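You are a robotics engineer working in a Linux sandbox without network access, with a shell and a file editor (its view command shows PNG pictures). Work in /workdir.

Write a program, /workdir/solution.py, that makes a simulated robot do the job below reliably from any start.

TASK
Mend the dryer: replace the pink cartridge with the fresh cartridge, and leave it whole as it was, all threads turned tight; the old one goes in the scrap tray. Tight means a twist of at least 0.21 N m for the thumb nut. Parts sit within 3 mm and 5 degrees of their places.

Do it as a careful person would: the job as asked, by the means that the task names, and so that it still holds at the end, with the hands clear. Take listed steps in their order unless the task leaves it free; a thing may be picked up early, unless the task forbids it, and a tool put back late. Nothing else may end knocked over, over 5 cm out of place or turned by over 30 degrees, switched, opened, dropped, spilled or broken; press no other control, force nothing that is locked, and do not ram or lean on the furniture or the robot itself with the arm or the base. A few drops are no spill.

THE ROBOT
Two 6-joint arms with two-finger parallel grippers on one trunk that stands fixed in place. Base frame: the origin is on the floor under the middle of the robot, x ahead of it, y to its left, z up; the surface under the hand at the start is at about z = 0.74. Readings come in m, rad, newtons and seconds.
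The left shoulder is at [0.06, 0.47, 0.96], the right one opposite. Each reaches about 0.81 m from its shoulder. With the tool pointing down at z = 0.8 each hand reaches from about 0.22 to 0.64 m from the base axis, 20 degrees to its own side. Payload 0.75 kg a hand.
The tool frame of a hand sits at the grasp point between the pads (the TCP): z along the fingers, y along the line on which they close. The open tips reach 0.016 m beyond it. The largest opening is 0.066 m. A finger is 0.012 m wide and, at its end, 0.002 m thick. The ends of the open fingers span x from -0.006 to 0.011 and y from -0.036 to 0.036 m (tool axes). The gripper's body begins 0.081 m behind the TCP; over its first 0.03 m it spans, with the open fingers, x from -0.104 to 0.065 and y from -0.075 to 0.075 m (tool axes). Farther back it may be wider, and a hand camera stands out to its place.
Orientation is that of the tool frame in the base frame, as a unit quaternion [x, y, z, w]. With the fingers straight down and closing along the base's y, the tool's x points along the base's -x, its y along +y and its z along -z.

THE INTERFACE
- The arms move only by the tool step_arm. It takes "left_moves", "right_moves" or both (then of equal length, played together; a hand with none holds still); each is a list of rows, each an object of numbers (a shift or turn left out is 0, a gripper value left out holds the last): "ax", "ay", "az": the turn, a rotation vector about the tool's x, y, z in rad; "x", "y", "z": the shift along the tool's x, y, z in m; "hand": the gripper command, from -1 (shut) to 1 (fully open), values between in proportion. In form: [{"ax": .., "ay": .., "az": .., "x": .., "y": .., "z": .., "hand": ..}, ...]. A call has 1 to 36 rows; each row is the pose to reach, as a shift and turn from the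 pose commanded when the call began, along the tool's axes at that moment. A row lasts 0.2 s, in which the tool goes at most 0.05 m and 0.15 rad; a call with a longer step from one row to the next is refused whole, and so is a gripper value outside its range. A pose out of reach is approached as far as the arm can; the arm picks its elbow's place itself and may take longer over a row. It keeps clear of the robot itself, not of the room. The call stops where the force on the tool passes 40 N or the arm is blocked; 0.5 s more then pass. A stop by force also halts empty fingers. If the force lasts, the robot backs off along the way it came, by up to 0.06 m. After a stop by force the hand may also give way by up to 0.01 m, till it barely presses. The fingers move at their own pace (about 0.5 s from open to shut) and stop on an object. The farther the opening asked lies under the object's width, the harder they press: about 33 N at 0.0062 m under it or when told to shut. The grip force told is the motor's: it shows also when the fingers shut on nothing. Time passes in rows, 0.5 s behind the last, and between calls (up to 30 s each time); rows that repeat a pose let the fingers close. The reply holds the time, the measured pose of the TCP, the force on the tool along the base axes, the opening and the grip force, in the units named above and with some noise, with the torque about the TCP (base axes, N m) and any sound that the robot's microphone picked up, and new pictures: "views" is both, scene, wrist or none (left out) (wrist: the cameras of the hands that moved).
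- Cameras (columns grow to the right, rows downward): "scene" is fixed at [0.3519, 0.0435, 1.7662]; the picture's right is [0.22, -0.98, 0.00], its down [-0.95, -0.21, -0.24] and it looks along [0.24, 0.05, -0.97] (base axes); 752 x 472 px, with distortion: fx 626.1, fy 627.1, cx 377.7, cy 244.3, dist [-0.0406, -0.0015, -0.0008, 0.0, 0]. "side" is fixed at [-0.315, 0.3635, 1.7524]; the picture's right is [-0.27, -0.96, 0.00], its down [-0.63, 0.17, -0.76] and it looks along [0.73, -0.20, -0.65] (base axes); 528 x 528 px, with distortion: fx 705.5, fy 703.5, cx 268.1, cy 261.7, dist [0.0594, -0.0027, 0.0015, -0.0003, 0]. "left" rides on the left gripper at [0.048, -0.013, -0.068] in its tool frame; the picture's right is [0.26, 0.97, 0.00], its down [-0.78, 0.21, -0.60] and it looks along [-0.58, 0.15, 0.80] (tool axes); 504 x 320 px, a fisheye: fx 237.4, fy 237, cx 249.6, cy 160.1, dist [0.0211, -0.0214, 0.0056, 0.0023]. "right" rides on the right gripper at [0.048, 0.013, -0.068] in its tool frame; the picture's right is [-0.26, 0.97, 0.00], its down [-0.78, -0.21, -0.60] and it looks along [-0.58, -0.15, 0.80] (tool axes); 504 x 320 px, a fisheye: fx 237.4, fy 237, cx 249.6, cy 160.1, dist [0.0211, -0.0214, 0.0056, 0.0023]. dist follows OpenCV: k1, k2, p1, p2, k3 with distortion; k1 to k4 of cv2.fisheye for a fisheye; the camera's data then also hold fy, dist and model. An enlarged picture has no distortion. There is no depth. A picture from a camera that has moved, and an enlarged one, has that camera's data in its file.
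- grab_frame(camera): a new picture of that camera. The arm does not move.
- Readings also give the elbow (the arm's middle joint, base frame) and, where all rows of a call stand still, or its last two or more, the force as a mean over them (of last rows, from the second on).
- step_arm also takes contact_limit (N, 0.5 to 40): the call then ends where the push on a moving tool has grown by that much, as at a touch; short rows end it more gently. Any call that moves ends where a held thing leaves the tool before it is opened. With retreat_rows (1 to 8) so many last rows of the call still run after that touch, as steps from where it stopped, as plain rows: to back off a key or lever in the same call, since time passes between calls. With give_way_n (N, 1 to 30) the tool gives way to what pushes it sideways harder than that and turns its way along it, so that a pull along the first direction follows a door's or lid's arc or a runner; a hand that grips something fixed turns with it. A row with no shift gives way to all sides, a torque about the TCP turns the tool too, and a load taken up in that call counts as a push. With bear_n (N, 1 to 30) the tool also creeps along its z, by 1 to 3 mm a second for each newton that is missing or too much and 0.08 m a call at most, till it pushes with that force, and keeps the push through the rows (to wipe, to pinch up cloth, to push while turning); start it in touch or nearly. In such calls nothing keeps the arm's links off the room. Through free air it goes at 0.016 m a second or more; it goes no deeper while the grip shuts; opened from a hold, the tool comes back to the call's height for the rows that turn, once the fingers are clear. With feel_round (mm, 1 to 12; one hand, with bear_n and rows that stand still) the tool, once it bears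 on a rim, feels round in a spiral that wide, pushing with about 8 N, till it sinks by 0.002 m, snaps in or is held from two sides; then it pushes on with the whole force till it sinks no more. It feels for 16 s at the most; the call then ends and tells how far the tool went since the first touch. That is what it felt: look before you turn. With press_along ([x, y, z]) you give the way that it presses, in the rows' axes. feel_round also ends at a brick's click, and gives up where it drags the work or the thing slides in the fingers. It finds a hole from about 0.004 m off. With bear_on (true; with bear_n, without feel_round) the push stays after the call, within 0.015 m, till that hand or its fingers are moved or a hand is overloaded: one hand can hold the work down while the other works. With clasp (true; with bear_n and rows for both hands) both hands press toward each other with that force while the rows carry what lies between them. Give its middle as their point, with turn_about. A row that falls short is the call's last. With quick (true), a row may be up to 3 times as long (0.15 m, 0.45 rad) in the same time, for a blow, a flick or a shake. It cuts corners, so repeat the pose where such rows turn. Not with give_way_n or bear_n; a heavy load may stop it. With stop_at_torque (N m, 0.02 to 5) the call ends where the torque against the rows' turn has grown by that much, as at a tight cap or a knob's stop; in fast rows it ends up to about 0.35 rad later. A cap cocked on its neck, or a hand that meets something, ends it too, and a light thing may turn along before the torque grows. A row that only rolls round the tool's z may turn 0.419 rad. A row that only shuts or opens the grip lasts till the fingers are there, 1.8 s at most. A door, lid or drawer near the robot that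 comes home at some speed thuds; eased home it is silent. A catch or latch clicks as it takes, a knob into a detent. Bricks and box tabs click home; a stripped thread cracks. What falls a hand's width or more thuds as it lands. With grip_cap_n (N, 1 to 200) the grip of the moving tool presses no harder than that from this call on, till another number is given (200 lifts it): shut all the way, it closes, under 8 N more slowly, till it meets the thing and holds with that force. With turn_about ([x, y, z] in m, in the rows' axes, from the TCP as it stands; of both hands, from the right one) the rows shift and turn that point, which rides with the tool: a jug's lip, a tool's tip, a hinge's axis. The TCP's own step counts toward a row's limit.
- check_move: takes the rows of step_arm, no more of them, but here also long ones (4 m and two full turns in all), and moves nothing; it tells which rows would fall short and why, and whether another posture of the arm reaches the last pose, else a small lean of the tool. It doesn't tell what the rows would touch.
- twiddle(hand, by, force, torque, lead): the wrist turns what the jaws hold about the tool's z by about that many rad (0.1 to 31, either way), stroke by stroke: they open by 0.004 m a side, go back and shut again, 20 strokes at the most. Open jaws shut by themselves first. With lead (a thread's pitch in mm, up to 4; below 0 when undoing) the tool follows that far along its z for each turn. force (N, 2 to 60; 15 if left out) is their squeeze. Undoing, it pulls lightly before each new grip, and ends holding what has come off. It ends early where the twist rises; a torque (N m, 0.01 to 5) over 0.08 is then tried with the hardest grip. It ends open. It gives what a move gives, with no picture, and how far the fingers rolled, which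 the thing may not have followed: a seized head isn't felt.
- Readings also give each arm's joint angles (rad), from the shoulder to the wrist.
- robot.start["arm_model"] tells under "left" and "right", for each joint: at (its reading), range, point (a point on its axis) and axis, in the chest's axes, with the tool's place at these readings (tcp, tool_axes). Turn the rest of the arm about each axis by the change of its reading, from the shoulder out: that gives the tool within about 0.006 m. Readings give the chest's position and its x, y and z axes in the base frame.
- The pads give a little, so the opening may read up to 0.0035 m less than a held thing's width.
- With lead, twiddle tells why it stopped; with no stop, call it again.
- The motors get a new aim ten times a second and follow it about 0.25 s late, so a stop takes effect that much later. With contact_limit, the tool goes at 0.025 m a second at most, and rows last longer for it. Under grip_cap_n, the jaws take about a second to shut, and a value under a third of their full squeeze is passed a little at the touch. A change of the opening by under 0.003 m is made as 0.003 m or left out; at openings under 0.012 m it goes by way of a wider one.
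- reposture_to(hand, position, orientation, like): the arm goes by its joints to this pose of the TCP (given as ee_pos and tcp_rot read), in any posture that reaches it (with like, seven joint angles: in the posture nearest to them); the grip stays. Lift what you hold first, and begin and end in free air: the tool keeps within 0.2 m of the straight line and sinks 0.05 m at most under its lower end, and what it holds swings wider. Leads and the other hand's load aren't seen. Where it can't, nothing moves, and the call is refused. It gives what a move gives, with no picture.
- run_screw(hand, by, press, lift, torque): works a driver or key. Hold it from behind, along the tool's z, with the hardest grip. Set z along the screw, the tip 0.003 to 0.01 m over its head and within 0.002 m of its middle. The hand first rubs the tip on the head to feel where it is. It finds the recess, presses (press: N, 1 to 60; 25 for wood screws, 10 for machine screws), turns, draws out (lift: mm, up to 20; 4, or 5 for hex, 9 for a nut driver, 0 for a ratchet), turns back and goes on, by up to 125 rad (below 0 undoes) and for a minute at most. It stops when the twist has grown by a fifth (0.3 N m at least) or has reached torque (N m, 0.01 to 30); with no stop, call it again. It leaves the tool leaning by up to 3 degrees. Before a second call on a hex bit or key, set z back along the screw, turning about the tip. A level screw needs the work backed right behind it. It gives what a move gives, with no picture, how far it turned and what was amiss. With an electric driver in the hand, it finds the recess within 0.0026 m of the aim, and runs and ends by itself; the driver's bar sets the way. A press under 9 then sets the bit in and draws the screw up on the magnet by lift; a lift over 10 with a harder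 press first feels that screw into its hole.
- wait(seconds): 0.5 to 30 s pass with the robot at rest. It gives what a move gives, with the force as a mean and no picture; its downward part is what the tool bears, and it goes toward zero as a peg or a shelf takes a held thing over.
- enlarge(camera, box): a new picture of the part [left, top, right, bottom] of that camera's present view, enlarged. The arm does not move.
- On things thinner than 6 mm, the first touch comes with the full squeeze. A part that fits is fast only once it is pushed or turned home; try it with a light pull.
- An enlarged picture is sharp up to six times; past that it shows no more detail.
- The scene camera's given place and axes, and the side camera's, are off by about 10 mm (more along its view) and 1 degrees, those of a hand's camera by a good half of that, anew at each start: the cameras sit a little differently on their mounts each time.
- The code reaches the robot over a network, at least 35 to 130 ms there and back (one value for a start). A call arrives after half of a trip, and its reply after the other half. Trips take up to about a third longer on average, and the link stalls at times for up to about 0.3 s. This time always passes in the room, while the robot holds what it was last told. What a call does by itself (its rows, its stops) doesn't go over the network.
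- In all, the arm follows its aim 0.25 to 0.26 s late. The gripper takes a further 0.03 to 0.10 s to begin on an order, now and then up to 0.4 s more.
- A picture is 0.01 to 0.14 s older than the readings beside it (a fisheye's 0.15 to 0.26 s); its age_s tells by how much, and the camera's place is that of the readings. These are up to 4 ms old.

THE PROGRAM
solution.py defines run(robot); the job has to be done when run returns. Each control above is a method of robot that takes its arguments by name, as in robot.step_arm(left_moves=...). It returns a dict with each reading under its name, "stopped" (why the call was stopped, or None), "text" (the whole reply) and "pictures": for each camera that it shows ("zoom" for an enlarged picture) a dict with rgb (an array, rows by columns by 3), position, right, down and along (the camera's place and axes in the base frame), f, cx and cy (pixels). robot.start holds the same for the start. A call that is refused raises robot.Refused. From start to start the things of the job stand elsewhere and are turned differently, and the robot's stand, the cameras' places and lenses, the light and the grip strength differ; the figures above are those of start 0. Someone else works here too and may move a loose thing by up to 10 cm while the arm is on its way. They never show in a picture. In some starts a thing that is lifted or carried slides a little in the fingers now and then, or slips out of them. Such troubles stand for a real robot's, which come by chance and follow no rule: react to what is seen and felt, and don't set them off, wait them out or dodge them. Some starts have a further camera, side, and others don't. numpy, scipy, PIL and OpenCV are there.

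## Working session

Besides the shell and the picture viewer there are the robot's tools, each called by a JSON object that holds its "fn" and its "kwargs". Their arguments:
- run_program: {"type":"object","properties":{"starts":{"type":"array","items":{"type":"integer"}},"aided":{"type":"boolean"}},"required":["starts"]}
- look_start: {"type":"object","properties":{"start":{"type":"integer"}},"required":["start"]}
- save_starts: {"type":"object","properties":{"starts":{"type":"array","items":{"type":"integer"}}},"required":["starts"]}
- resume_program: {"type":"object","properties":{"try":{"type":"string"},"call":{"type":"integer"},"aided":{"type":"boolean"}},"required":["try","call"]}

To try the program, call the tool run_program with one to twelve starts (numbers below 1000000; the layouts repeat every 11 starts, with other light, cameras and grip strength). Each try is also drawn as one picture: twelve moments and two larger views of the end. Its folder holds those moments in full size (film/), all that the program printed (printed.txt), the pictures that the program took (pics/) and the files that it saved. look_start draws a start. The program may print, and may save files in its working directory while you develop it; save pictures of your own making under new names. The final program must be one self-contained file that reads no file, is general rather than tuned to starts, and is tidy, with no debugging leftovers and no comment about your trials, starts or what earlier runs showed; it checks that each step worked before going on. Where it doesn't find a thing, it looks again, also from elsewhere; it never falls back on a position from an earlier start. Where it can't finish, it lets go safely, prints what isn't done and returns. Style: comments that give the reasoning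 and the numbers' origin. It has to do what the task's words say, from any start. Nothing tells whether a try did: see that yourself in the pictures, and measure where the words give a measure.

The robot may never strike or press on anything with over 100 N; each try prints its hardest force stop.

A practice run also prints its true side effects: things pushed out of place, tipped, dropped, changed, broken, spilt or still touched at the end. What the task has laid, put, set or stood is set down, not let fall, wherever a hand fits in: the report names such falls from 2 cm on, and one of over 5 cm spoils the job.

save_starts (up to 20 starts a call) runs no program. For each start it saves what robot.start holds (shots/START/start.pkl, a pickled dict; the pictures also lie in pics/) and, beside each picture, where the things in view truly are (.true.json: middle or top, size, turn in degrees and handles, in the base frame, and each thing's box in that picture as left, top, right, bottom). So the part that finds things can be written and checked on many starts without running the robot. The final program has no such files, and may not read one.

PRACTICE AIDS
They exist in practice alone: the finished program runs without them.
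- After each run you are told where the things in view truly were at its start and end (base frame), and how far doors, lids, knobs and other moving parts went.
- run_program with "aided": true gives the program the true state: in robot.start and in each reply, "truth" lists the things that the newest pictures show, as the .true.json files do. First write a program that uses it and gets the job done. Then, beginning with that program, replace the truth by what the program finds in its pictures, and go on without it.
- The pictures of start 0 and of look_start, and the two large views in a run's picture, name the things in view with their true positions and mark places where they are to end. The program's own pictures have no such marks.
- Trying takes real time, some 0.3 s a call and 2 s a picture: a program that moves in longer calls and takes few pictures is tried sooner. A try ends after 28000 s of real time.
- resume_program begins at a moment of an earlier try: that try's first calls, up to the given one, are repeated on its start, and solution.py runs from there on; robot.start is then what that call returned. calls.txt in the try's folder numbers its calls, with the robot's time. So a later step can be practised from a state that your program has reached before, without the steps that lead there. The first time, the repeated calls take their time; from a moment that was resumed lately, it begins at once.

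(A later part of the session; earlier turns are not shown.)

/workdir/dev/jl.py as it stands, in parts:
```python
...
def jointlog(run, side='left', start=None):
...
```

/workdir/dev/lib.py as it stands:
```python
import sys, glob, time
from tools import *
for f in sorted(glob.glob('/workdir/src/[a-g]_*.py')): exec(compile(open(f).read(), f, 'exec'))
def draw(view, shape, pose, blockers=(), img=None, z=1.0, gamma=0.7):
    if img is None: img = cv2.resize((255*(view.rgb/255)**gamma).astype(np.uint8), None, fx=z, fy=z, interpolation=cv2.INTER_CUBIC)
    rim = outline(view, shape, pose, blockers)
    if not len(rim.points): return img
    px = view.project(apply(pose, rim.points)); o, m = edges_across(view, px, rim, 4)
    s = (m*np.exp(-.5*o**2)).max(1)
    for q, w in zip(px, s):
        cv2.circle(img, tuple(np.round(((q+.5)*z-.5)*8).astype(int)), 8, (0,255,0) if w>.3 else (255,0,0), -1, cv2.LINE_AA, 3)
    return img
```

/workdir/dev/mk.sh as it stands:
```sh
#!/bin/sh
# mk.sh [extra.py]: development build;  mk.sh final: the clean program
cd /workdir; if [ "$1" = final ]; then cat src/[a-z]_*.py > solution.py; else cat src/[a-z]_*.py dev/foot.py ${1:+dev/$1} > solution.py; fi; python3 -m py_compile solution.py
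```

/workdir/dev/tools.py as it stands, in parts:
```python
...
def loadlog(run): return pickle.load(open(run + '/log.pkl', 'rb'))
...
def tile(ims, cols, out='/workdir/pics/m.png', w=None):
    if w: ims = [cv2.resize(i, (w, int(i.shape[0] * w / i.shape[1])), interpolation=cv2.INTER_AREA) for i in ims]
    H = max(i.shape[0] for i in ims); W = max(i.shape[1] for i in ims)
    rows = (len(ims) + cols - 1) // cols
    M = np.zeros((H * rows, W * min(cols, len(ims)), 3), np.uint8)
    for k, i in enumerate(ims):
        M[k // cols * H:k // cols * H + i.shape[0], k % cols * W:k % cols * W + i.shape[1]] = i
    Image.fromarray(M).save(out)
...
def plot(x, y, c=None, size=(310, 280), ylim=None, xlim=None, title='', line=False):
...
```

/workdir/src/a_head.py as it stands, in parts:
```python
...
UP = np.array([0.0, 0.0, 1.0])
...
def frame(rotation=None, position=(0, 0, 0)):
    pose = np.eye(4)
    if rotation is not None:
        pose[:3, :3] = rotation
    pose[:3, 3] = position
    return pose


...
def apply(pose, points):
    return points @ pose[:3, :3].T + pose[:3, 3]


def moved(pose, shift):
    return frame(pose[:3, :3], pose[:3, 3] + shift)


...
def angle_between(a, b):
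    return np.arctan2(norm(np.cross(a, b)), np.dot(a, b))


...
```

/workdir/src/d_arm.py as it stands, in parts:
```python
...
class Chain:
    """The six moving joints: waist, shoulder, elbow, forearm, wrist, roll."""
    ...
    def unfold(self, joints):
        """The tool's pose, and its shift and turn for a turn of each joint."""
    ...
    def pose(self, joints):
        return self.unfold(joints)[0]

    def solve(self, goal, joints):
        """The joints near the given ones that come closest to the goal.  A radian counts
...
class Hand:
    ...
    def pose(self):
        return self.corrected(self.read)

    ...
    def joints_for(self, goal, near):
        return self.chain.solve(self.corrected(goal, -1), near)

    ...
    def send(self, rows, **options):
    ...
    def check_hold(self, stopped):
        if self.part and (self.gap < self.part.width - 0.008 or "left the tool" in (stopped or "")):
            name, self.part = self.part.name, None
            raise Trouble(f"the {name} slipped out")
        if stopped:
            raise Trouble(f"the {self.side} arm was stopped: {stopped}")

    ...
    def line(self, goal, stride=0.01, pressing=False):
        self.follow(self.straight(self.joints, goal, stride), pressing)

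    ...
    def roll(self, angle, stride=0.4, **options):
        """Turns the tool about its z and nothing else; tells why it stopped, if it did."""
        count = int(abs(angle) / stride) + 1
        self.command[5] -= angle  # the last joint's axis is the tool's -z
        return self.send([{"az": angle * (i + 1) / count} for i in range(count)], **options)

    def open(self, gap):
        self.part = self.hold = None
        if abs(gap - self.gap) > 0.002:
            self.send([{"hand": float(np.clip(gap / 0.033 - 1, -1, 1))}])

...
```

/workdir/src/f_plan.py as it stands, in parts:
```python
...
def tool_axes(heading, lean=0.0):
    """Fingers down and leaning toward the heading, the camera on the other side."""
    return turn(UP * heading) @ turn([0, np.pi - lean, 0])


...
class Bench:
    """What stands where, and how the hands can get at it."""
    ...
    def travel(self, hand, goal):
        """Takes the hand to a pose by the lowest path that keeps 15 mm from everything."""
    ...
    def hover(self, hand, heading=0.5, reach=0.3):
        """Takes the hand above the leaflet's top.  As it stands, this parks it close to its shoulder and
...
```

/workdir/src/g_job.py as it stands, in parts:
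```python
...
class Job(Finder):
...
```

View /workdir/pics/m.png

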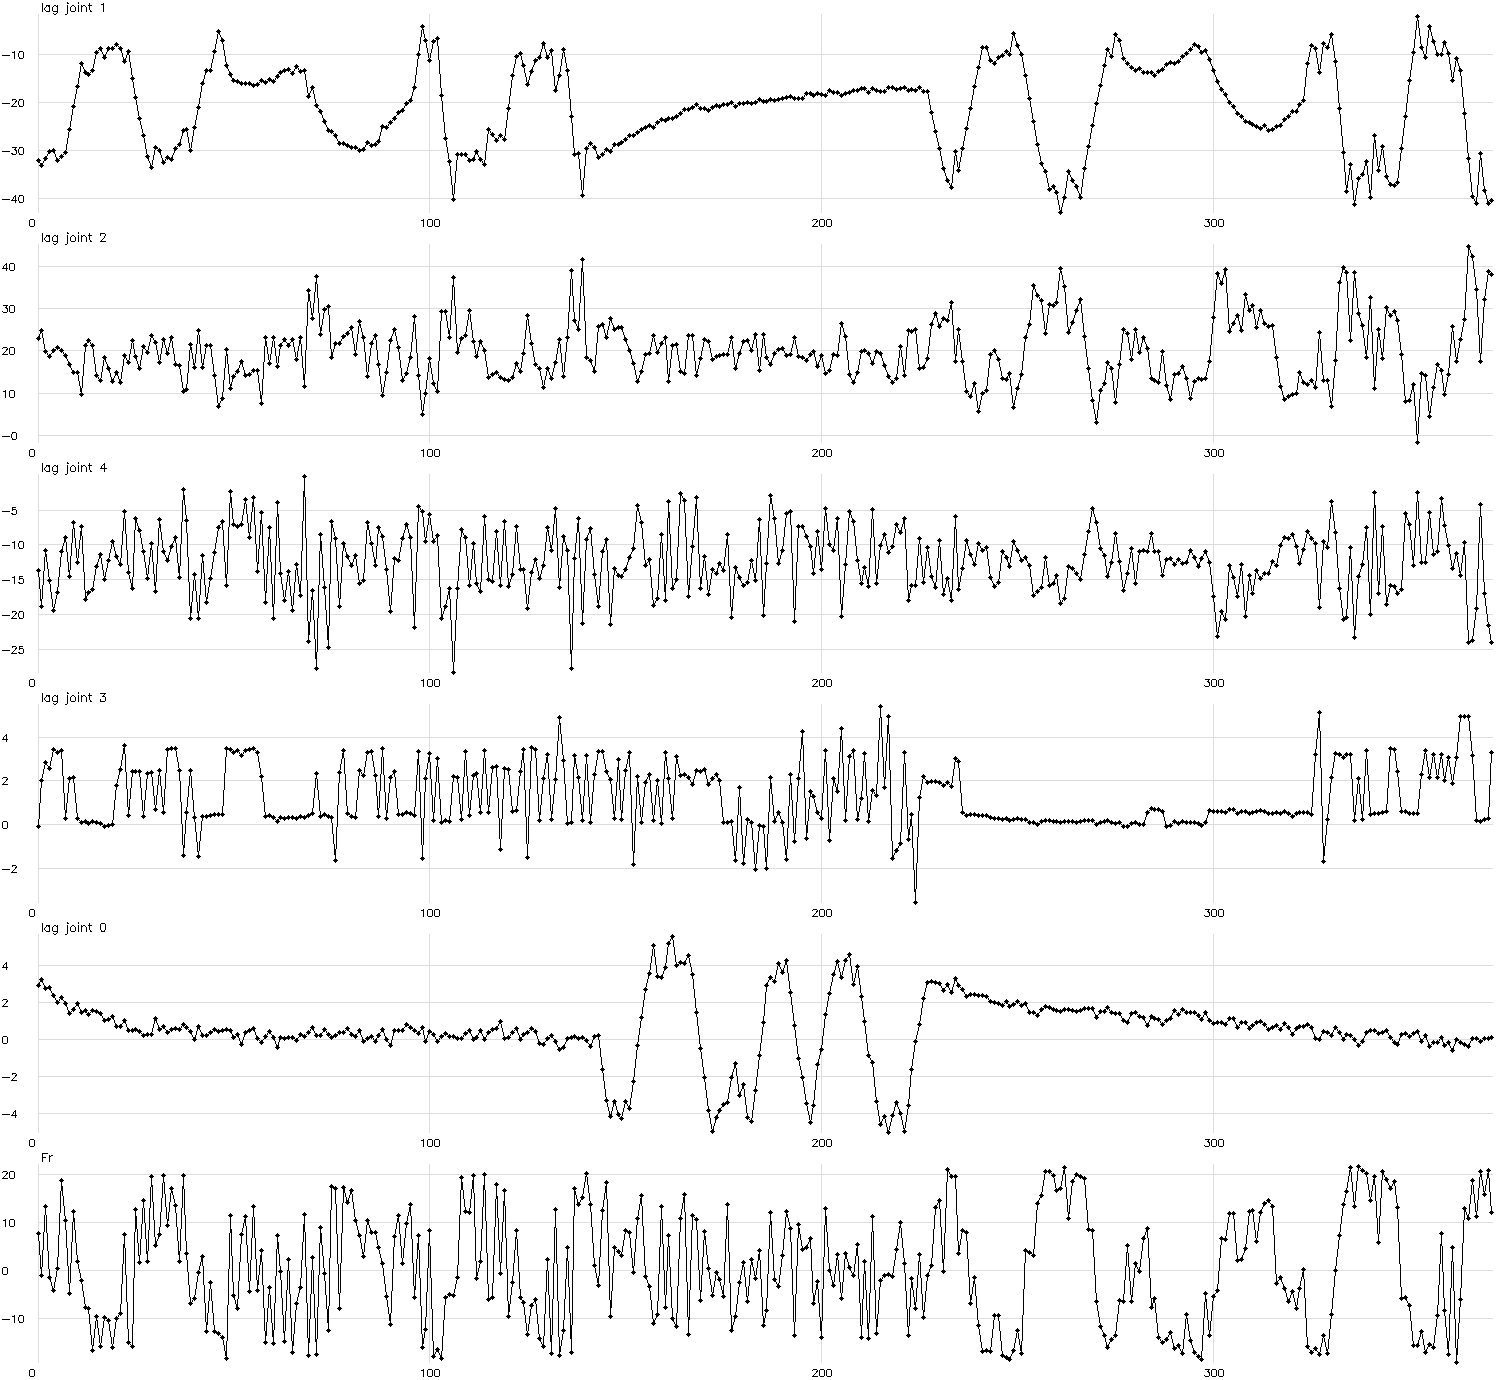

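```bash
cd /workdir/dev && cat > t37.py <<'E'
from jl import *
Q,K,F,X,XC,nr=pickle.load(open('e11.pkl','rb'))
t=np.arange(len(Q)); L=(K-Q)*1e3; dL=np.diff(L[:,4],prepend=L[0,4]); dC=np.diff(XC,axis=0,prepend=XC[:1]); m=t>229
ims=[plot(t,L[:,j],title='lag joint %d'%j,size=(1500,230),line=True) for j in (4,3)]
row=[plot(v[m],dL[m],title='d wrist lag vs '+n,size=(375,300)) for v,n in ((norm(dC[:,:3],axis=1),'|dp|'),(norm(dC[:,3:],axis=1),'|dr|'),(dC[:,4],'ay'),(dC[:,0],'x'))]
row2=[plot(v[m],L[m,4],title='wrist lag vs '+n,size=(375,300)) for v,n in ((dC[:,2],'z'),(np.roll(L[:,4],1),'prev'),(np.roll(L[:,1],1),'prev sh lag'),(np.roll(L[:,2],1),'prev el lag'))]
tile(ims+[np.hstack(row),np.hstack(row2)],1)
Q,K,F,X,XC,nr=pickle.load(open('e12.pkl','rb')); L=(K-Q)*1e3
print(L[144:192,4].round()); print(L[144:192,2].round()); print(F[144:192,0].round())
E
python3 t37.py
```

```text
[-11.  -9. -21. -13. -14. -15. -13. -12. -11.  -4.  -7. -13. -12. -19. -18.  -9. -18.  -4. -16. -15.  -3.  -4. -17. -10.  -3. -16. -12. -17. -13. -14. -13. -14.  -8.
 -20. -13. -15. -16. -15. -12. -15.  -6. -20. -13.  -3.  -6. -13. -11.  -5.]
[26. 23. 28. 25. 26. 25. 23. 20. 17. 13. 15. 19. 19. 24. 20. 22. 23. 13. 21. 21. 15. 15. 24. 24. 14. 18. 23. 22. 18. 19. 19. 19. 19. 23. 16. 19. 22. 22. 20. 24. 15. 24.
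 19. 17. 19. 20. 21. 19.]
[ 12.  18. -10.   5.   4.   3.   8.   8.  -1.  11.  15.  -1.  -3. -11.  -9.  13.  -8.   7. -10. -12.  11.  16. -13.  11.  11.  -6.   8.   0.  -5.  -1.  -2.  -6.  14.
 -13. -10.  -3.   1.  -7.   2.  -2.   4. -11.  -8.  12.  -2.  -4.   3.  12.]
```

View /workdir/pics/m.png

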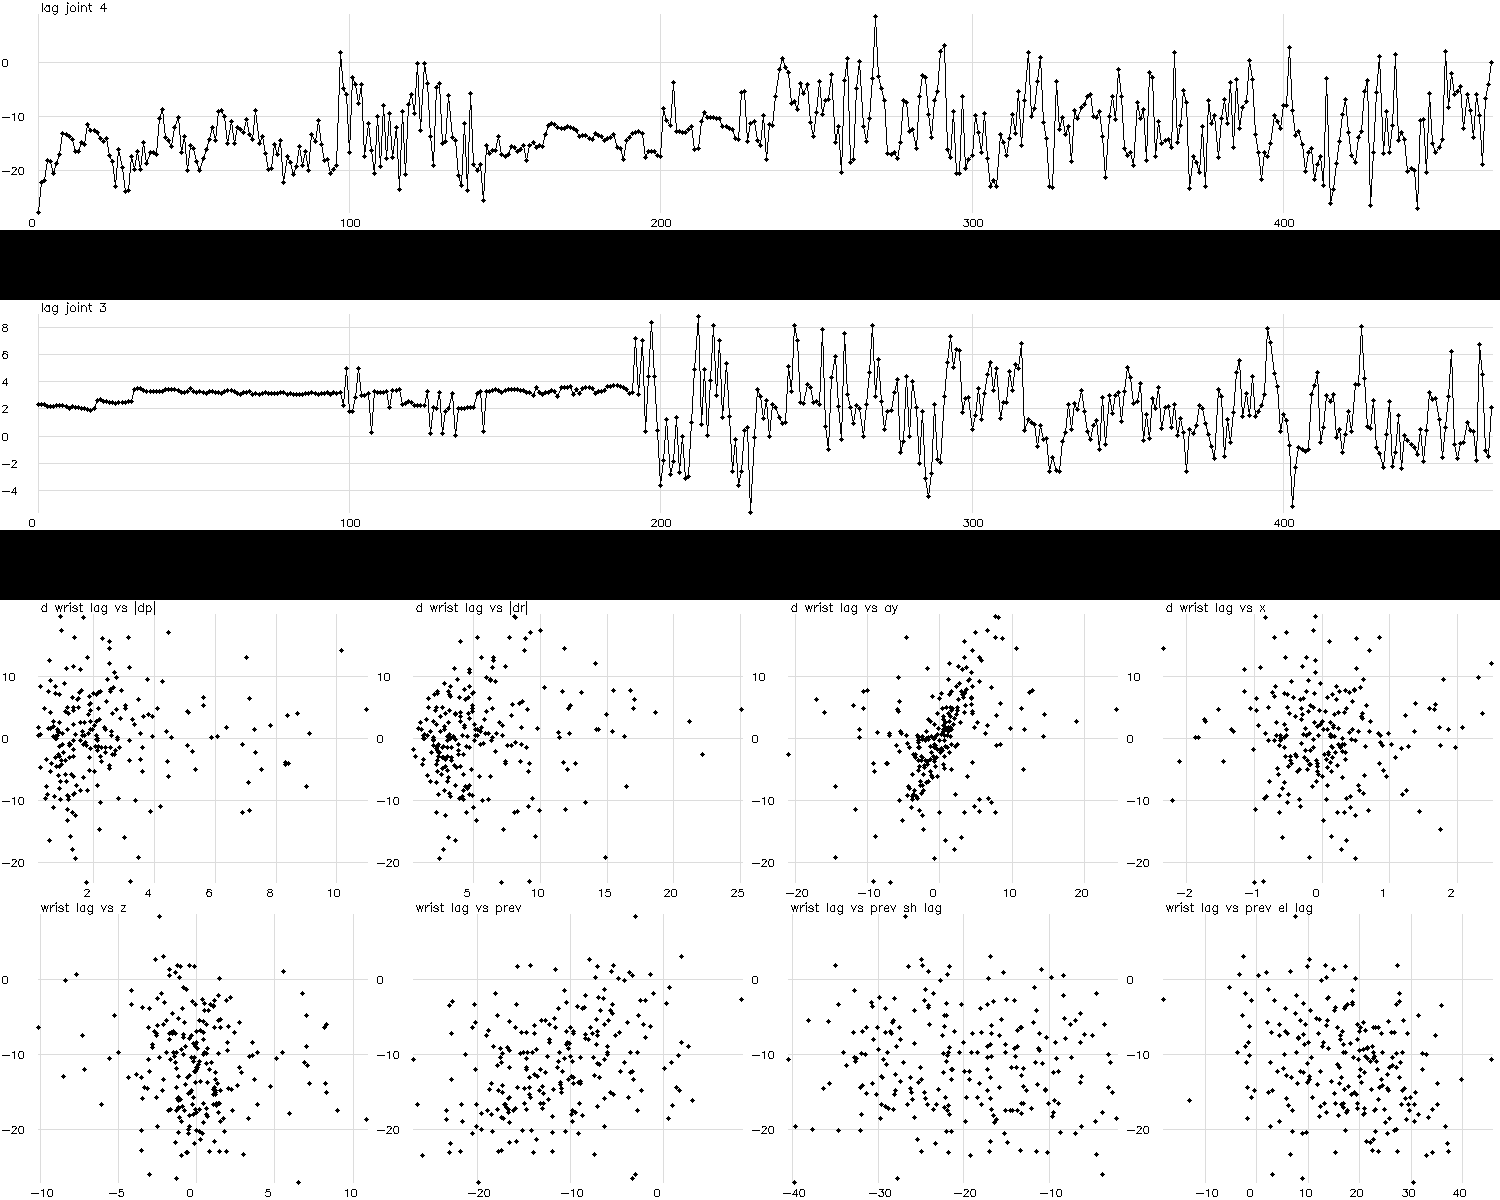

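```bash
cd /workdir/dev && cat > e13.py <<'E'
SL = [4.5, 26, 6.0, 1.5, 1.5, 4.5]
def slack2(self):
    reach = norm((self.read[:3, 3] - self.chain.shoulder)[:2])
    return np.array(SL) * (1, reach, 1, 1, 1, 1) / 1000
def creep(self, shift, point=(0, 0, 0), pressing=False):
    slack = slack2(self)
    if not pressing:
        self.command = self.joints + np.clip(self.command - self.joints, -slack, slack)
    aim, slopes = self.chain.unfold(self.command)
    per_shift = np.linalg.pinv(slopes)[:, :3]
    effect = slopes[:3] + np.cross(slopes[3:].T, aim[:3, :3] @ point).T
    ahead = np.clip(self.command - self.joints, -slack, slack); step = np.zeros(3)
    for _ in range(200):
        pull = ahead + per_shift @ step
        step += 0.2 * (shift - effect @ (pull - np.clip(pull, -slack, slack)))
    self.command = self.chain.solve(moved(aim, step), self.command)
    self.check_hold(self.send([dict(zip(self.ROW, (step @ aim[:3, :3]).tolist()))] * 2))
def main(robot):
    global SL
    j = Job(robot); h = j.left; rng = np.random.default_rng(1); res = {}
    for name, hd, reach, z, pt in (('rod', -0.43, 0.55, 0.0, 0.033), ('table', 0.3, 0.42, -0.14, 0.03)):
      home = frame(tool_axes(hd), h.chain.shoulder + (reach*np.cos(hd), reach*np.sin(hd), z)); pt = np.array([0, 0, pt])
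      j.hover(h); j.travel(h, home)
      for trial in range(32 if name == 'rod' else 20):
        var = 'ABCD'[trial % 4]; SL = {'C': [4.5, 26, 3.0, 1.0, 1.0, 4.5], 'D': [4.5, 28, 9.0, 2, 2, 4.5]}.get(var, [4.5, 26, 6.0, 1.5, 1.5, 4.5])
        goal = moved(home, rng.normal(size=3) * 0.003)
        h.line(moved(goal, np.r_[rng.normal(size=2) * 0.02, 0.01])); h.line(goal)
        miss = lambda: apply(goal, pt) - apply(h.pose, pt)
        log = [np.r_[miss(), 0]]
        for k in range(4):
            if var == 'A': h.line(goal)
            else: creep(h, miss(), pt)
            log.append(np.r_[miss(), angle_between(h.pose[:3, 2], goal[:3, 2])])
        for k in range(6):
            goal = moved(goal, UP * (h.pose[2, 3] - 0.002 - goal[2, 3]))
            if var == 'A': h.line(goal, 0.005)
            else: creep(h, miss() * (0.7, 0.7, 1), pt)
            log.append(np.r_[miss(), angle_between(h.pose[:3, 2], goal[:3, 2])])
        res.setdefault((name, var), []).append(log)
    pickle.dump(res, open('res.pkl', 'wb'))
    for k, v in sorted(res.items()):
        v = np.array(v) * 1e3; rms = lambda a: np.sqrt((a**2).mean(0))
        print(k, 'lat', rms(norm(v[..., :2], axis=2)).round(1), 'z', rms(v[..., 2]).round(1), 'tilt %.0f' % rms(v[:, -1, 3]))
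E
./mk.sh e13.py
```

```text
(no output)
```

{"fn": "run_program", "kwargs": {"starts": [2,5], "aided": true}}

```text
start 2: the program ran to its end; ended at 675 s after 630 calls; force stops 0; side effects: none; picture: runs/024_start2/film.png
truly, at the start (base frame, m): fresh cartridge middle [0.654, 0.139, 0.777], turned -158.0 degrees; clear jacket middle [0.556, 0.228, 0.809], turned -45.0 degrees; dryer lid middle [0.556, 0.228, 0.862], turned -45.0 degrees; thumb nut middle [0.556, 0.228, 0.884], turned -45.0 degrees; pink cartridge middle [0.556, 0.228, 0.808], turned -45.0 degrees; gel tray top [0.596, -0.128, 0.744], turned -65.0 degrees; scrap tray middle [0.596, -0.128, 0.757], turned -65.0 degrees; leaflet middle [0.716, 0.435, 0.873], turned -40.0 degrees
truly, at the end (base frame, m): fresh cartridge middle [0.654, 0.139, 0.777], turned -158.0 degrees; clear jacket middle [0.556, 0.228, 0.809], turned -45.0 degrees; dryer lid middle [0.556, 0.228, 0.862], turned -45.0 degrees; thumb nut middle [0.556, 0.228, 0.884], turned -45.0 degrees; pink cartridge middle [0.556, 0.228, 0.808], turned -45.0 degrees; gel tray top [0.596, -0.128, 0.744], turned -65.0 degrees; safety goggles middle [0.45, 0.735, 0.777], turned -28.0 degrees; leaflet middle [0.723, 0.414, 0.873], turned -38.0 degrees; scrap tray middle [0.596, -0.128, 0.757], turned -65.0 degrees
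('rod', 'A') lat [3.  1.4 2.1 1.2 1.8 1.3 1.  0.9 1.1 2.  1.6] z [3.4 0.7 1.4 1.2 2.5 2.9 1.3 0.9 1.4 2.3 1.6] tilt 6
('rod', 'B') lat [2.1 0.7 0.6 0.8 0.7 0.9 1.1 1.  1.  1.3 1.4] z [3.3 1.3 0.7 0.6 0.5 1.4 1.2 1.5 1.2 2.  1.7] tilt 11
('rod', 'C') lat [1.9 1.5 1.  0.9 1.  1.1 1.  0.7 0.5 0.6 0.7] z [4.5 2.9 1.3 1.8 1.8 1.6 2.1 1.  1.2 1.3 1.2] tilt 10
('rod', 'D') lat [2.7 0.9 0.8 0.8 0.9 1.1 0.9 1.6 1.7 1.8 1.8] z [3.8 0.7 1.4 1.2 1.4 1.3 2.6 1.7 1.8 2.6 2.3] tilt 15
('table', 'A') lat [4.4 0.9 2.5 2.  2.1 2.  1.1 1.4 2.4 1.5 0.7] z [2.3 0.6 1.  0.8 1.3 1.6 1.1 1.5 1.6 1.2 1. ] tilt 4
('table', 'B') lat [5.  1.1 0.4 0.5 0.4 1.9 1.1 0.4 1.  2.7 1.4] z [2.8 0.6 0.2 0.2 0.2 1.4 0.6 0.8 1.2 2.7 0.7] tilt 13
('table', 'C') lat [4.1 1.4 0.5 0.7 0.7 2.9 2.  1.5 1.  2.2 2.8] z [2.5 1.2 0.5 0.4 0.4 1.7 0.7 0.7 1.  2.3 2.6] tilt 9
('table', 'D') lat [4.3 1.6 0.8 1.  0.7 0.7 0.6 0.6 0.7 1.  0.7] z [2.1 1.  0.5 0.6 0.2 0.5 0.3 1.  0.9 0.8 0.4] tilt 18
cpu 9

start 5: the program ran to its end; ended at 717 s after 630 calls; force stops 0; side effects: none; picture: runs/024_start5/film.png
truly, at the start (base frame, m): fresh cartridge middle [0.69, 0.166, 0.777], turned -118.0 degrees; clear jacket middle [0.556, 0.228, 0.809], turned -45.0 degrees; dryer lid middle [0.556, 0.228, 0.862], turned -45.0 degrees; thumb nut middle [0.556, 0.228, 0.884], turned -45.0 degrees; pink cartridge middle [0.556, 0.228, 0.808], turned -45.0 degrees; gel tray top [0.496, -0.007, 0.744], turned 160.0 degrees; scrap tray middle [0.496, -0.007, 0.757], turned 160.0 degrees
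truly, at the end (base frame, m): fresh cartridge middle [0.69, 0.166, 0.777], turned -118.0 degrees; clear jacket middle [0.556, 0.228, 0.809], turned -45.0 degrees; dryer lid middle [0.556, 0.228, 0.862], turned -45.0 degrees; thumb nut middle [0.556, 0.228, 0.884], turned -45.0 degrees; pink cartridge middle [0.556, 0.228, 0.808], turned -45.0 degrees; gel tray top [0.496, -0.007, 0.744], turned 160.0 degrees; safety goggles middle [0.449, 0.74, 0.777], turned -30.0 degrees; leaflet middle [0.722, 0.409, 0.873], turned -44.0 degrees; scrap tray middle [0.496, -0.007, 0.757], turned 160.0 degrees
('rod', 'A') lat [3.1 1.6 2.4 1.6 1.3 1.3 1.3 1.4 1.7 1.2 1.3] z [2.6 1.3 2.3 1.2 0.8 3.  1.8 1.4 1.8 1.9 1.3] tilt 5
('rod', 'B') lat [3.4 1.4 1.  1.1 0.9 0.9 1.2 0.8 0.9 1.1 1.6] z [2.9 2.  1.2 1.3 1.  1.5 0.9 1.  1.3 1.4 2.3] tilt 13
('rod', 'C') lat [2.4 1.9 1.  1.  0.9 0.8 0.8 1.  1.1 0.9 0.8] z [5.5 2.8 1.5 1.5 1.5 1.7 1.5 2.  2.3 1.4 1.2] tilt 14
('rod', 'D') lat [3.6 0.8 0.5 0.7 1.3 1.3 1.5 1.4 1.8 1.7 1.5] z [4.5 1.5 1.1 0.6 1.3 1.7 1.7 2.  2.  2.3 1.3] tilt 18
('table', 'A') lat [5.7 1.6 1.7 2.3 1.6 1.1 2.6 1.7 2.1 1.6 1.1] z [3.2 0.8 1.1 1.2 0.7 1.1 1.  0.9 0.6 1.  0.7] tilt 5
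('table', 'B') lat [4.7 1.8 1.1 0.5 0.4 2.  0.7 0.5 1.4 1.5 0.5] z [2.  1.3 0.9 0.2 0.3 1.5 0.4 0.9 1.6 1.  0.8] tilt 8
('table', 'C') lat [6.  1.2 0.9 0.9 1.  3.2 2.7 1.  0.5 1.  1.9] z [2.1 0.6 0.4 0.5 0.5 1.7 0.9 0.3 0.6 1.4 2.4] tilt 4
('table', 'D') lat [5.3 1.4 0.8 0.9 1.4 1.5 0.9 1.  1.  1.5 0.7] z [2.1 0.7 0.3 0.2 0.4 0.8 0.3 0.5 1.1 0.8 0.7] tilt 10
cpu 9
```

```bash
cd /workdir/dev && cat > t38.py <<'E'
from jl import *
np.set_printoptions(precision=2,suppress=True,linewidth=200)
def data(run):
    log=loadlog('/workdir/runs/'+run); C,out=jointlog(run)
    def rq(r):
        q=np.array(r['left_joint angles'])[C.used]; P,S=C.unfold(q); return q+np.linalg.pinv(S[:3])@(np.array(r['left_ee_pos'])-P[:3,3])
    R=[]
    for a,b in zip(out,out[1:]):
        q=rq(b['rep']); P,S=C.unfold(q); Jw=S[:3]+np.cross(S[3:].T,-0.2*P[:3,2]).T
        row=b['rows'][-1]
        R.append(dict(n=b['n'],q=q,dq=q-rq(a['rep']),dc=b['path'][-1]-b['path'][0],lag=b['path'][-1]-q,tau=-Jw.T@b['rep']['left_ft_force'],pure='ax' not in row and 'x' in row,z=P[2,3],u=np.array([row.get(k,0) for k in 'xyz']),S=S))
    return R
if __name__=='__main__':
  ims=[]
  for run in ('024_start2','024_start5'):
    R=data(run)
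    for hi in (True,False):
        r=[x for x in R if x['pure'] and (x['z']>0.9)==hi]
        for j in (0,1,2):
            ims.append(plot([x['dq'][j]*1e3 for x in r],[x['tau'][j] for x in r],xlim=(-15,15),title='%s %s tau%d vs dq'%(run,hi,j),size=(300,300)))
        ims.append(plot([x['dc'][4]*1e3 for x in r],[x['dq'][4]*1e3 for x in r],xlim=(-25,25),ylim=(-25,25),title='wrist dq vs dc',size=(300,300)))
        ims.append(plot([(x['dc']-x['dq'])[2]*1e3 for x in r[1:]],[x['tau'][2]-y['tau'][2] for x,y in zip(r[1:],r)],xlim=(-25,25),title='el dtau vs dlag',size=(300,300)))
  tile(ims,5)
E
python3 t38.py
```

```text
(no output)
```

View /workdir/pics/m.png

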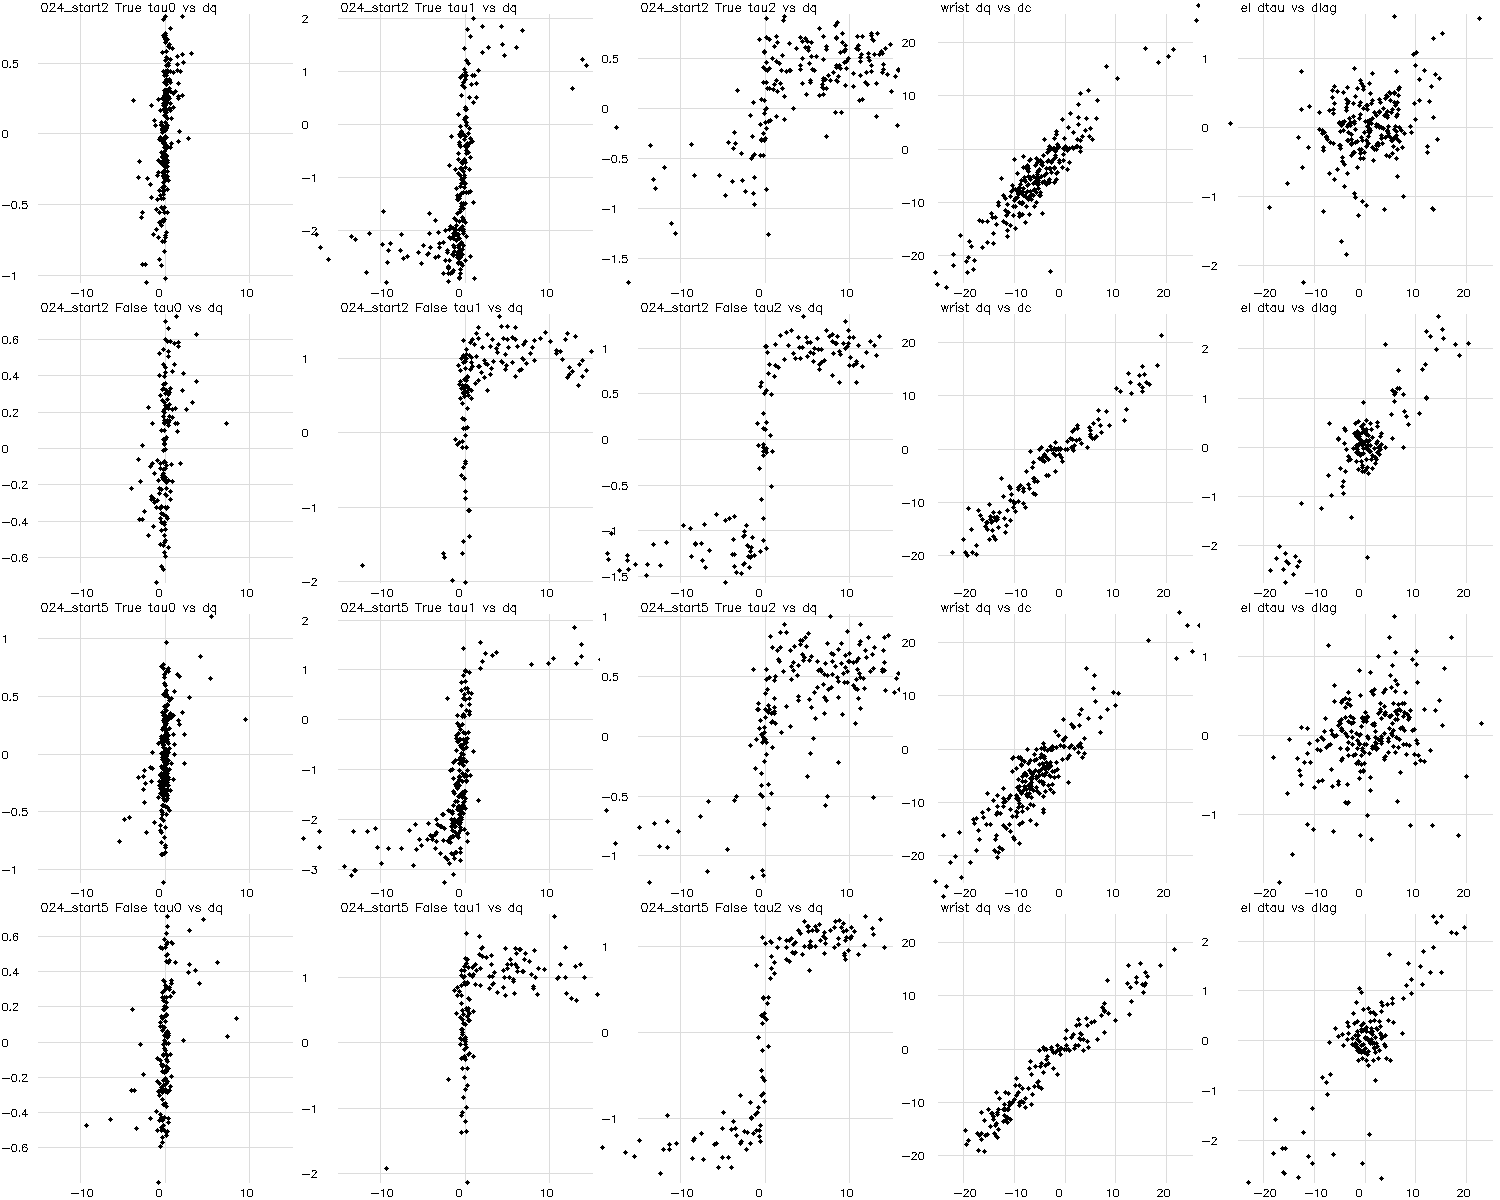

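```bash
cd /workdir/dev && cat > t39.py <<'E'
from lib import *
np.set_printoptions(precision=1,suppress=True,linewidth=200)
log=loadlog('/workdir/runs/024_start2'); C=Chain(log[0]['rep'],'left'); B=Bench.__new__(Bench)
class Sim:  # linear model about one posture
    def __init__(s,q,rng):
        s.P,s.S=C.unfold(q); s.Si=np.linalg.inv(s.S); s.rng=rng; s.reach=norm((s.P[:3,3]-C.shoulder)[:2])
        s.band=np.array([4.5,26*s.reach,8,2,3,4.5])/1e3*rng.uniform(.85,1.15,6)
        s.cmd=np.zeros(6); s.T=np.zeros(6); s.sign=rng.choice([-1,1],6); s.q=-s.sign*s.band*rng.uniform(.6,1,6)
    def go(s,u):
        s.cmd=s.cmd+u
        for sl,thr,sd in ((slice(0,3),.0008,.00042),(slice(3,6),.007,.0027)):
            for t in range(4):
                if norm(s.cmd[sl]-s.T[sl])>thr:
                    s.T[sl]=s.cmd[sl]+s.rng.normal(size=3)*sd
            a=s.Si@s.T
        s.q=np.clip(s.q,a-s.band,a+s.band)
    def read(s): return np.round(s.q/.00153)*.00153
def trial(q0,rng,SL,gs,gd,nset,stride,pt=0.033,inner=1.0,dead=0):
    m=Sim(q0,rng); S=m.S; E=S[:3]+np.cross(S[3:].T,m.P[:3,:3]@(0,0,pt)).T
    slack=np.array(SL)*(1,m.reach,1,1,1,1)/1e3; command=m.read()+m.sign*slack
    goal=E@m.q+rng.normal(size=3)*(.002,.002,.002); out=[]
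    def creep(shift):
        nonlocal command
        q=m.read(); ahead=np.clip(command-q,-slack,slack); step=np.zeros(3); per=m.Si[:,:3]
        for _ in range(120):
            pull=ahead+per@step; step+=.2*(shift-E@(pull-np.clip(pull,-slack,slack)))
        command=q+ahead+per@step; m.go(np.r_[step,0,0,0])
    for k in range(nset):
        creep((goal-E@m.read())*(gs if k else 1)); out.append(goal-E@m.q)
    for k in range(8):
        now=E@m.read(); goal[2]=now[2]-stride; creep((goal-now)*(gd,gd,1)); out.append(goal-E@m.q)
    return out
class H: chain=C; joints_for=staticmethod(C.solve)
for name,hd,reach,z in (('rod',-0.43,0.55,0.0),('rodlow',-0.43,0.55,-0.09),('table',0.3,0.42,-0.14)):
    q0=B.joints_for(H,frame(tool_axes(hd),C.shoulder+(reach*np.cos(hd),reach*np.sin(hd),z)))
    for SL in ([4.5,26,6,1.5,1.5,4.5],[4.5,26,3,1,1,4.5],[4.5,26,8,2,3,4.5],[3.5,22,6,2,3,4.5],[3.5,22,4,2,2,4.5],[3,20,2,1,1,4.5]):
      for gd in (.7,.35):
        rng=np.random.default_rng(0); v=np.array([trial(q0,rng,SL,1,gd,3,.002) for _ in range(60)])*1e3
        print(name,SL,gd,np.sqrt((v[...,:2]**2).sum(2).mean(0)),'z %.1f'%np.sqrt((v[:,4:,2]**2).mean()))
E
python3 t39.py
```

```text
rod [4.5, 26, 6, 1.5, 1.5, 4.5] 0.7 [0.9 0.7 0.8 0.8 0.8 0.9 1.  1.  1.  1.1 1.1] z 1.6
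rod [4.5, 26, 6, 1.5, 1.5, 4.5] 0.35 [0.9 0.7 0.8 1.  1.  1.  1.2 1.4 1.6 1.7 1.8] z 1.5
rod [4.5, 26, 3, 1, 1, 4.5] 0.7 [1.2 0.7 0.8 0.8 0.9 0.7 0.7 0.7 0.8 0.8 0.8] z 1.4
rod [4.5, 26, 3, 1, 1, 4.5] 0.35 [1.2 0.9 0.8 0.9 1.1 1.  0.8 0.8 1.  1.  1. ] z 1.5
rod [4.5, 26, 8, 2, 3, 4.5] 0.7 [1.  0.9 0.7 0.7 0.8 0.7 0.7 0.8 0.9 0.9 0.9] z 1.6
rod [4.5, 26, 8, 2, 3, 4.5] 0.35 [1.  0.8 0.7 0.8 0.9 0.9 1.  1.1 1.1 1.3 1.4] z 1.5
rod [3.5, 22, 6, 2, 3, 4.5] 0.7 [0.9 0.7 0.7 0.9 0.9 0.7 0.7 0.7 0.8 0.8 0.8] z 1.7
rod [3.5, 22, 6, 2, 3, 4.5] 0.35 [1.  0.7 0.7 1.1 1.2 1.1 0.8 0.9 1.  1.2 1.1] z 1.7
rod [3.5, 22, 4, 2, 2, 4.5] 0.7 [1.  0.7 0.8 0.9 0.9 0.8 0.6 0.8 0.8 0.8 0.8] z 1.5
rod [3.5, 22, 4, 2, 2, 4.5] 0.35 [1.1 0.8 0.7 1.  1.1 1.  0.9 0.9 1.  1.  1.1] z 1.6
rod [3, 20, 2, 1, 1, 4.5] 0.7 [1.4 0.8 0.9 0.9 0.9 0.8 0.6 0.6 0.6 0.7 0.6] z 1.4
rod [3, 20, 2, 1, 1, 4.5] 0.35 [1.5 0.9 0.8 0.8 1.  1.  0.8 0.7 0.7 0.7 0.7] z 1.5
rodlow [4.5, 26, 6, 1.5, 1.5, 4.5] 0.7 [1.1 0.9 0.8 0.9 1.  1.  1.  1.2 1.2 1.2 1.2] z 1.3
rodlow [4.5, 26, 6, 1.5, 1.5, 4.5] 0.35 [1.1 0.9 0.8 0.9 1.1 1.1 1.3 1.4 1.8 1.9 1.9] z 1.3
rodlow [4.5, 26, 3, 1, 1, 4.5] 0.7 [1.5 0.9 0.9 1.1 1.1 0.9 0.9 1.1 1.1 1.1 1.1] z 1.3
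rodlow [4.5, 26, 3, 1, 1, 4.5] 0.35 [1.4 1.  0.8 1.2 1.4 1.4 1.2 1.2 1.2 1.4 1.6] z 1.3
rodlow [4.5, 26, 8, 2, 3, 4.5] 0.7 [1.1 0.9 0.9 0.8 0.8 0.9 0.9 1.1 1.  1.  1. ] z 1.3
rodlow [4.5, 26, 8, 2, 3, 4.5] 0.35 [1.1 0.9 0.9 0.9 1.  1.1 1.1 1.4 1.5 1.5 1.6] z 1.3
rodlow [3.5, 22, 6, 2, 3, 4.5] 0.7 [0.9 0.7 0.8 1.2 1.  1.  0.9 1.  1.1 1.  1.1] z 1.3
rodlow [3.5, 22, 6, 2, 3, 4.5] 0.35 [1.  0.7 0.8 1.1 1.4 1.1 1.2 1.2 1.3 1.5 1.6] z 1.3
rodlow [3.5, 22, 4, 2, 2, 4.5] 0.7 [1.3 0.8 0.8 1.1 1.3 0.9 1.  0.9 1.  1.2 1.1] z 1.3
rodlow [3.5, 22, 4, 2, 2, 4.5] 0.35 [1.2 0.8 0.8 1.2 1.5 1.3 1.2 1.2 1.4 1.4 1.5] z 1.2
rodlow [3, 20, 2, 1, 1, 4.5] 0.7 [1.7 1.  0.8 1.2 1.5 1.1 0.9 0.7 0.8 0.8 0.9] z 1.2
rodlow [3, 20, 2, 1, 1, 4.5] 0.35 [1.8 1.  0.9 1.2 1.6 1.5 1.2 1.1 1.1 1.1 1.2] z 1.2
table [4.5, 26, 6, 1.5, 1.5, 4.5] 0.7 [1.2 0.8 0.8 1.4 0.8 1.  1.3 1.6 1.4 1.4 1.4] z 1.1
table [4.5, 26, 6, 1.5, 1.5, 4.5] 0.35 [1.2 0.8 0.8 1.5 1.1 0.9 1.3 1.7 2.1 2.1 2. ] z 1.2
table [4.5, 26, 3, 1, 1, 4.5] 0.7 [1.9 1.2 1.  1.9 1.7 1.3 1.2 1.9 2.2 2.1 2.2] z 1.3
table [4.5, 26, 3, 1, 1, 4.5] 0.35 [1.9 1.2 1.  2.  2.2 1.8 1.6 1.8 1.8 2.  2.2] z 1.1
table [4.5, 26, 8, 2, 3, 4.5] 0.7 [1.2 0.8 0.8 0.8 0.8 1.  1.  0.8 1.  0.9 0.9] z 0.9
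table [4.5, 26, 8, 2, 3, 4.5] 0.35 [1.2 0.8 0.8 1.  1.  1.1 1.2 1.2 1.2 1.2 1. ] z 0.9
table [3.5, 22, 6, 2, 3, 4.5] 0.7 [1.  0.8 0.9 1.4 1.2 1.  1.2 1.5 1.3 1.3 1.4] z 0.9
table [3.5, 22, 6, 2, 3, 4.5] 0.35 [1.  0.8 0.9 1.5 1.5 1.2 1.1 1.5 1.7 1.6 1.6] z 0.9
table [3.5, 22, 4, 2, 2, 4.5] 0.7 [1.6 1.1 1.  1.9 1.4 1.5 1.3 1.4 2.  1.9 2.2] z 1.0
table [3.5, 22, 4, 2, 2, 4.5] 0.35 [1.6 1.1 1.  2.  1.8 1.6 1.5 1.6 1.7 1.9 2. ] z 0.9
table [3, 20, 2, 1, 1, 4.5] 0.7 [2.1 1.1 0.9 1.7 1.7 1.3 1.2 1.4 1.5 1.6 1.8] z 1.0
table [3, 20, 2, 1, 1, 4.5] 0.35 [2.1 1.1 0.9 1.8 2.1 1.8 1.6 1.4 1.2 1.3 1.4] z 0.8
```

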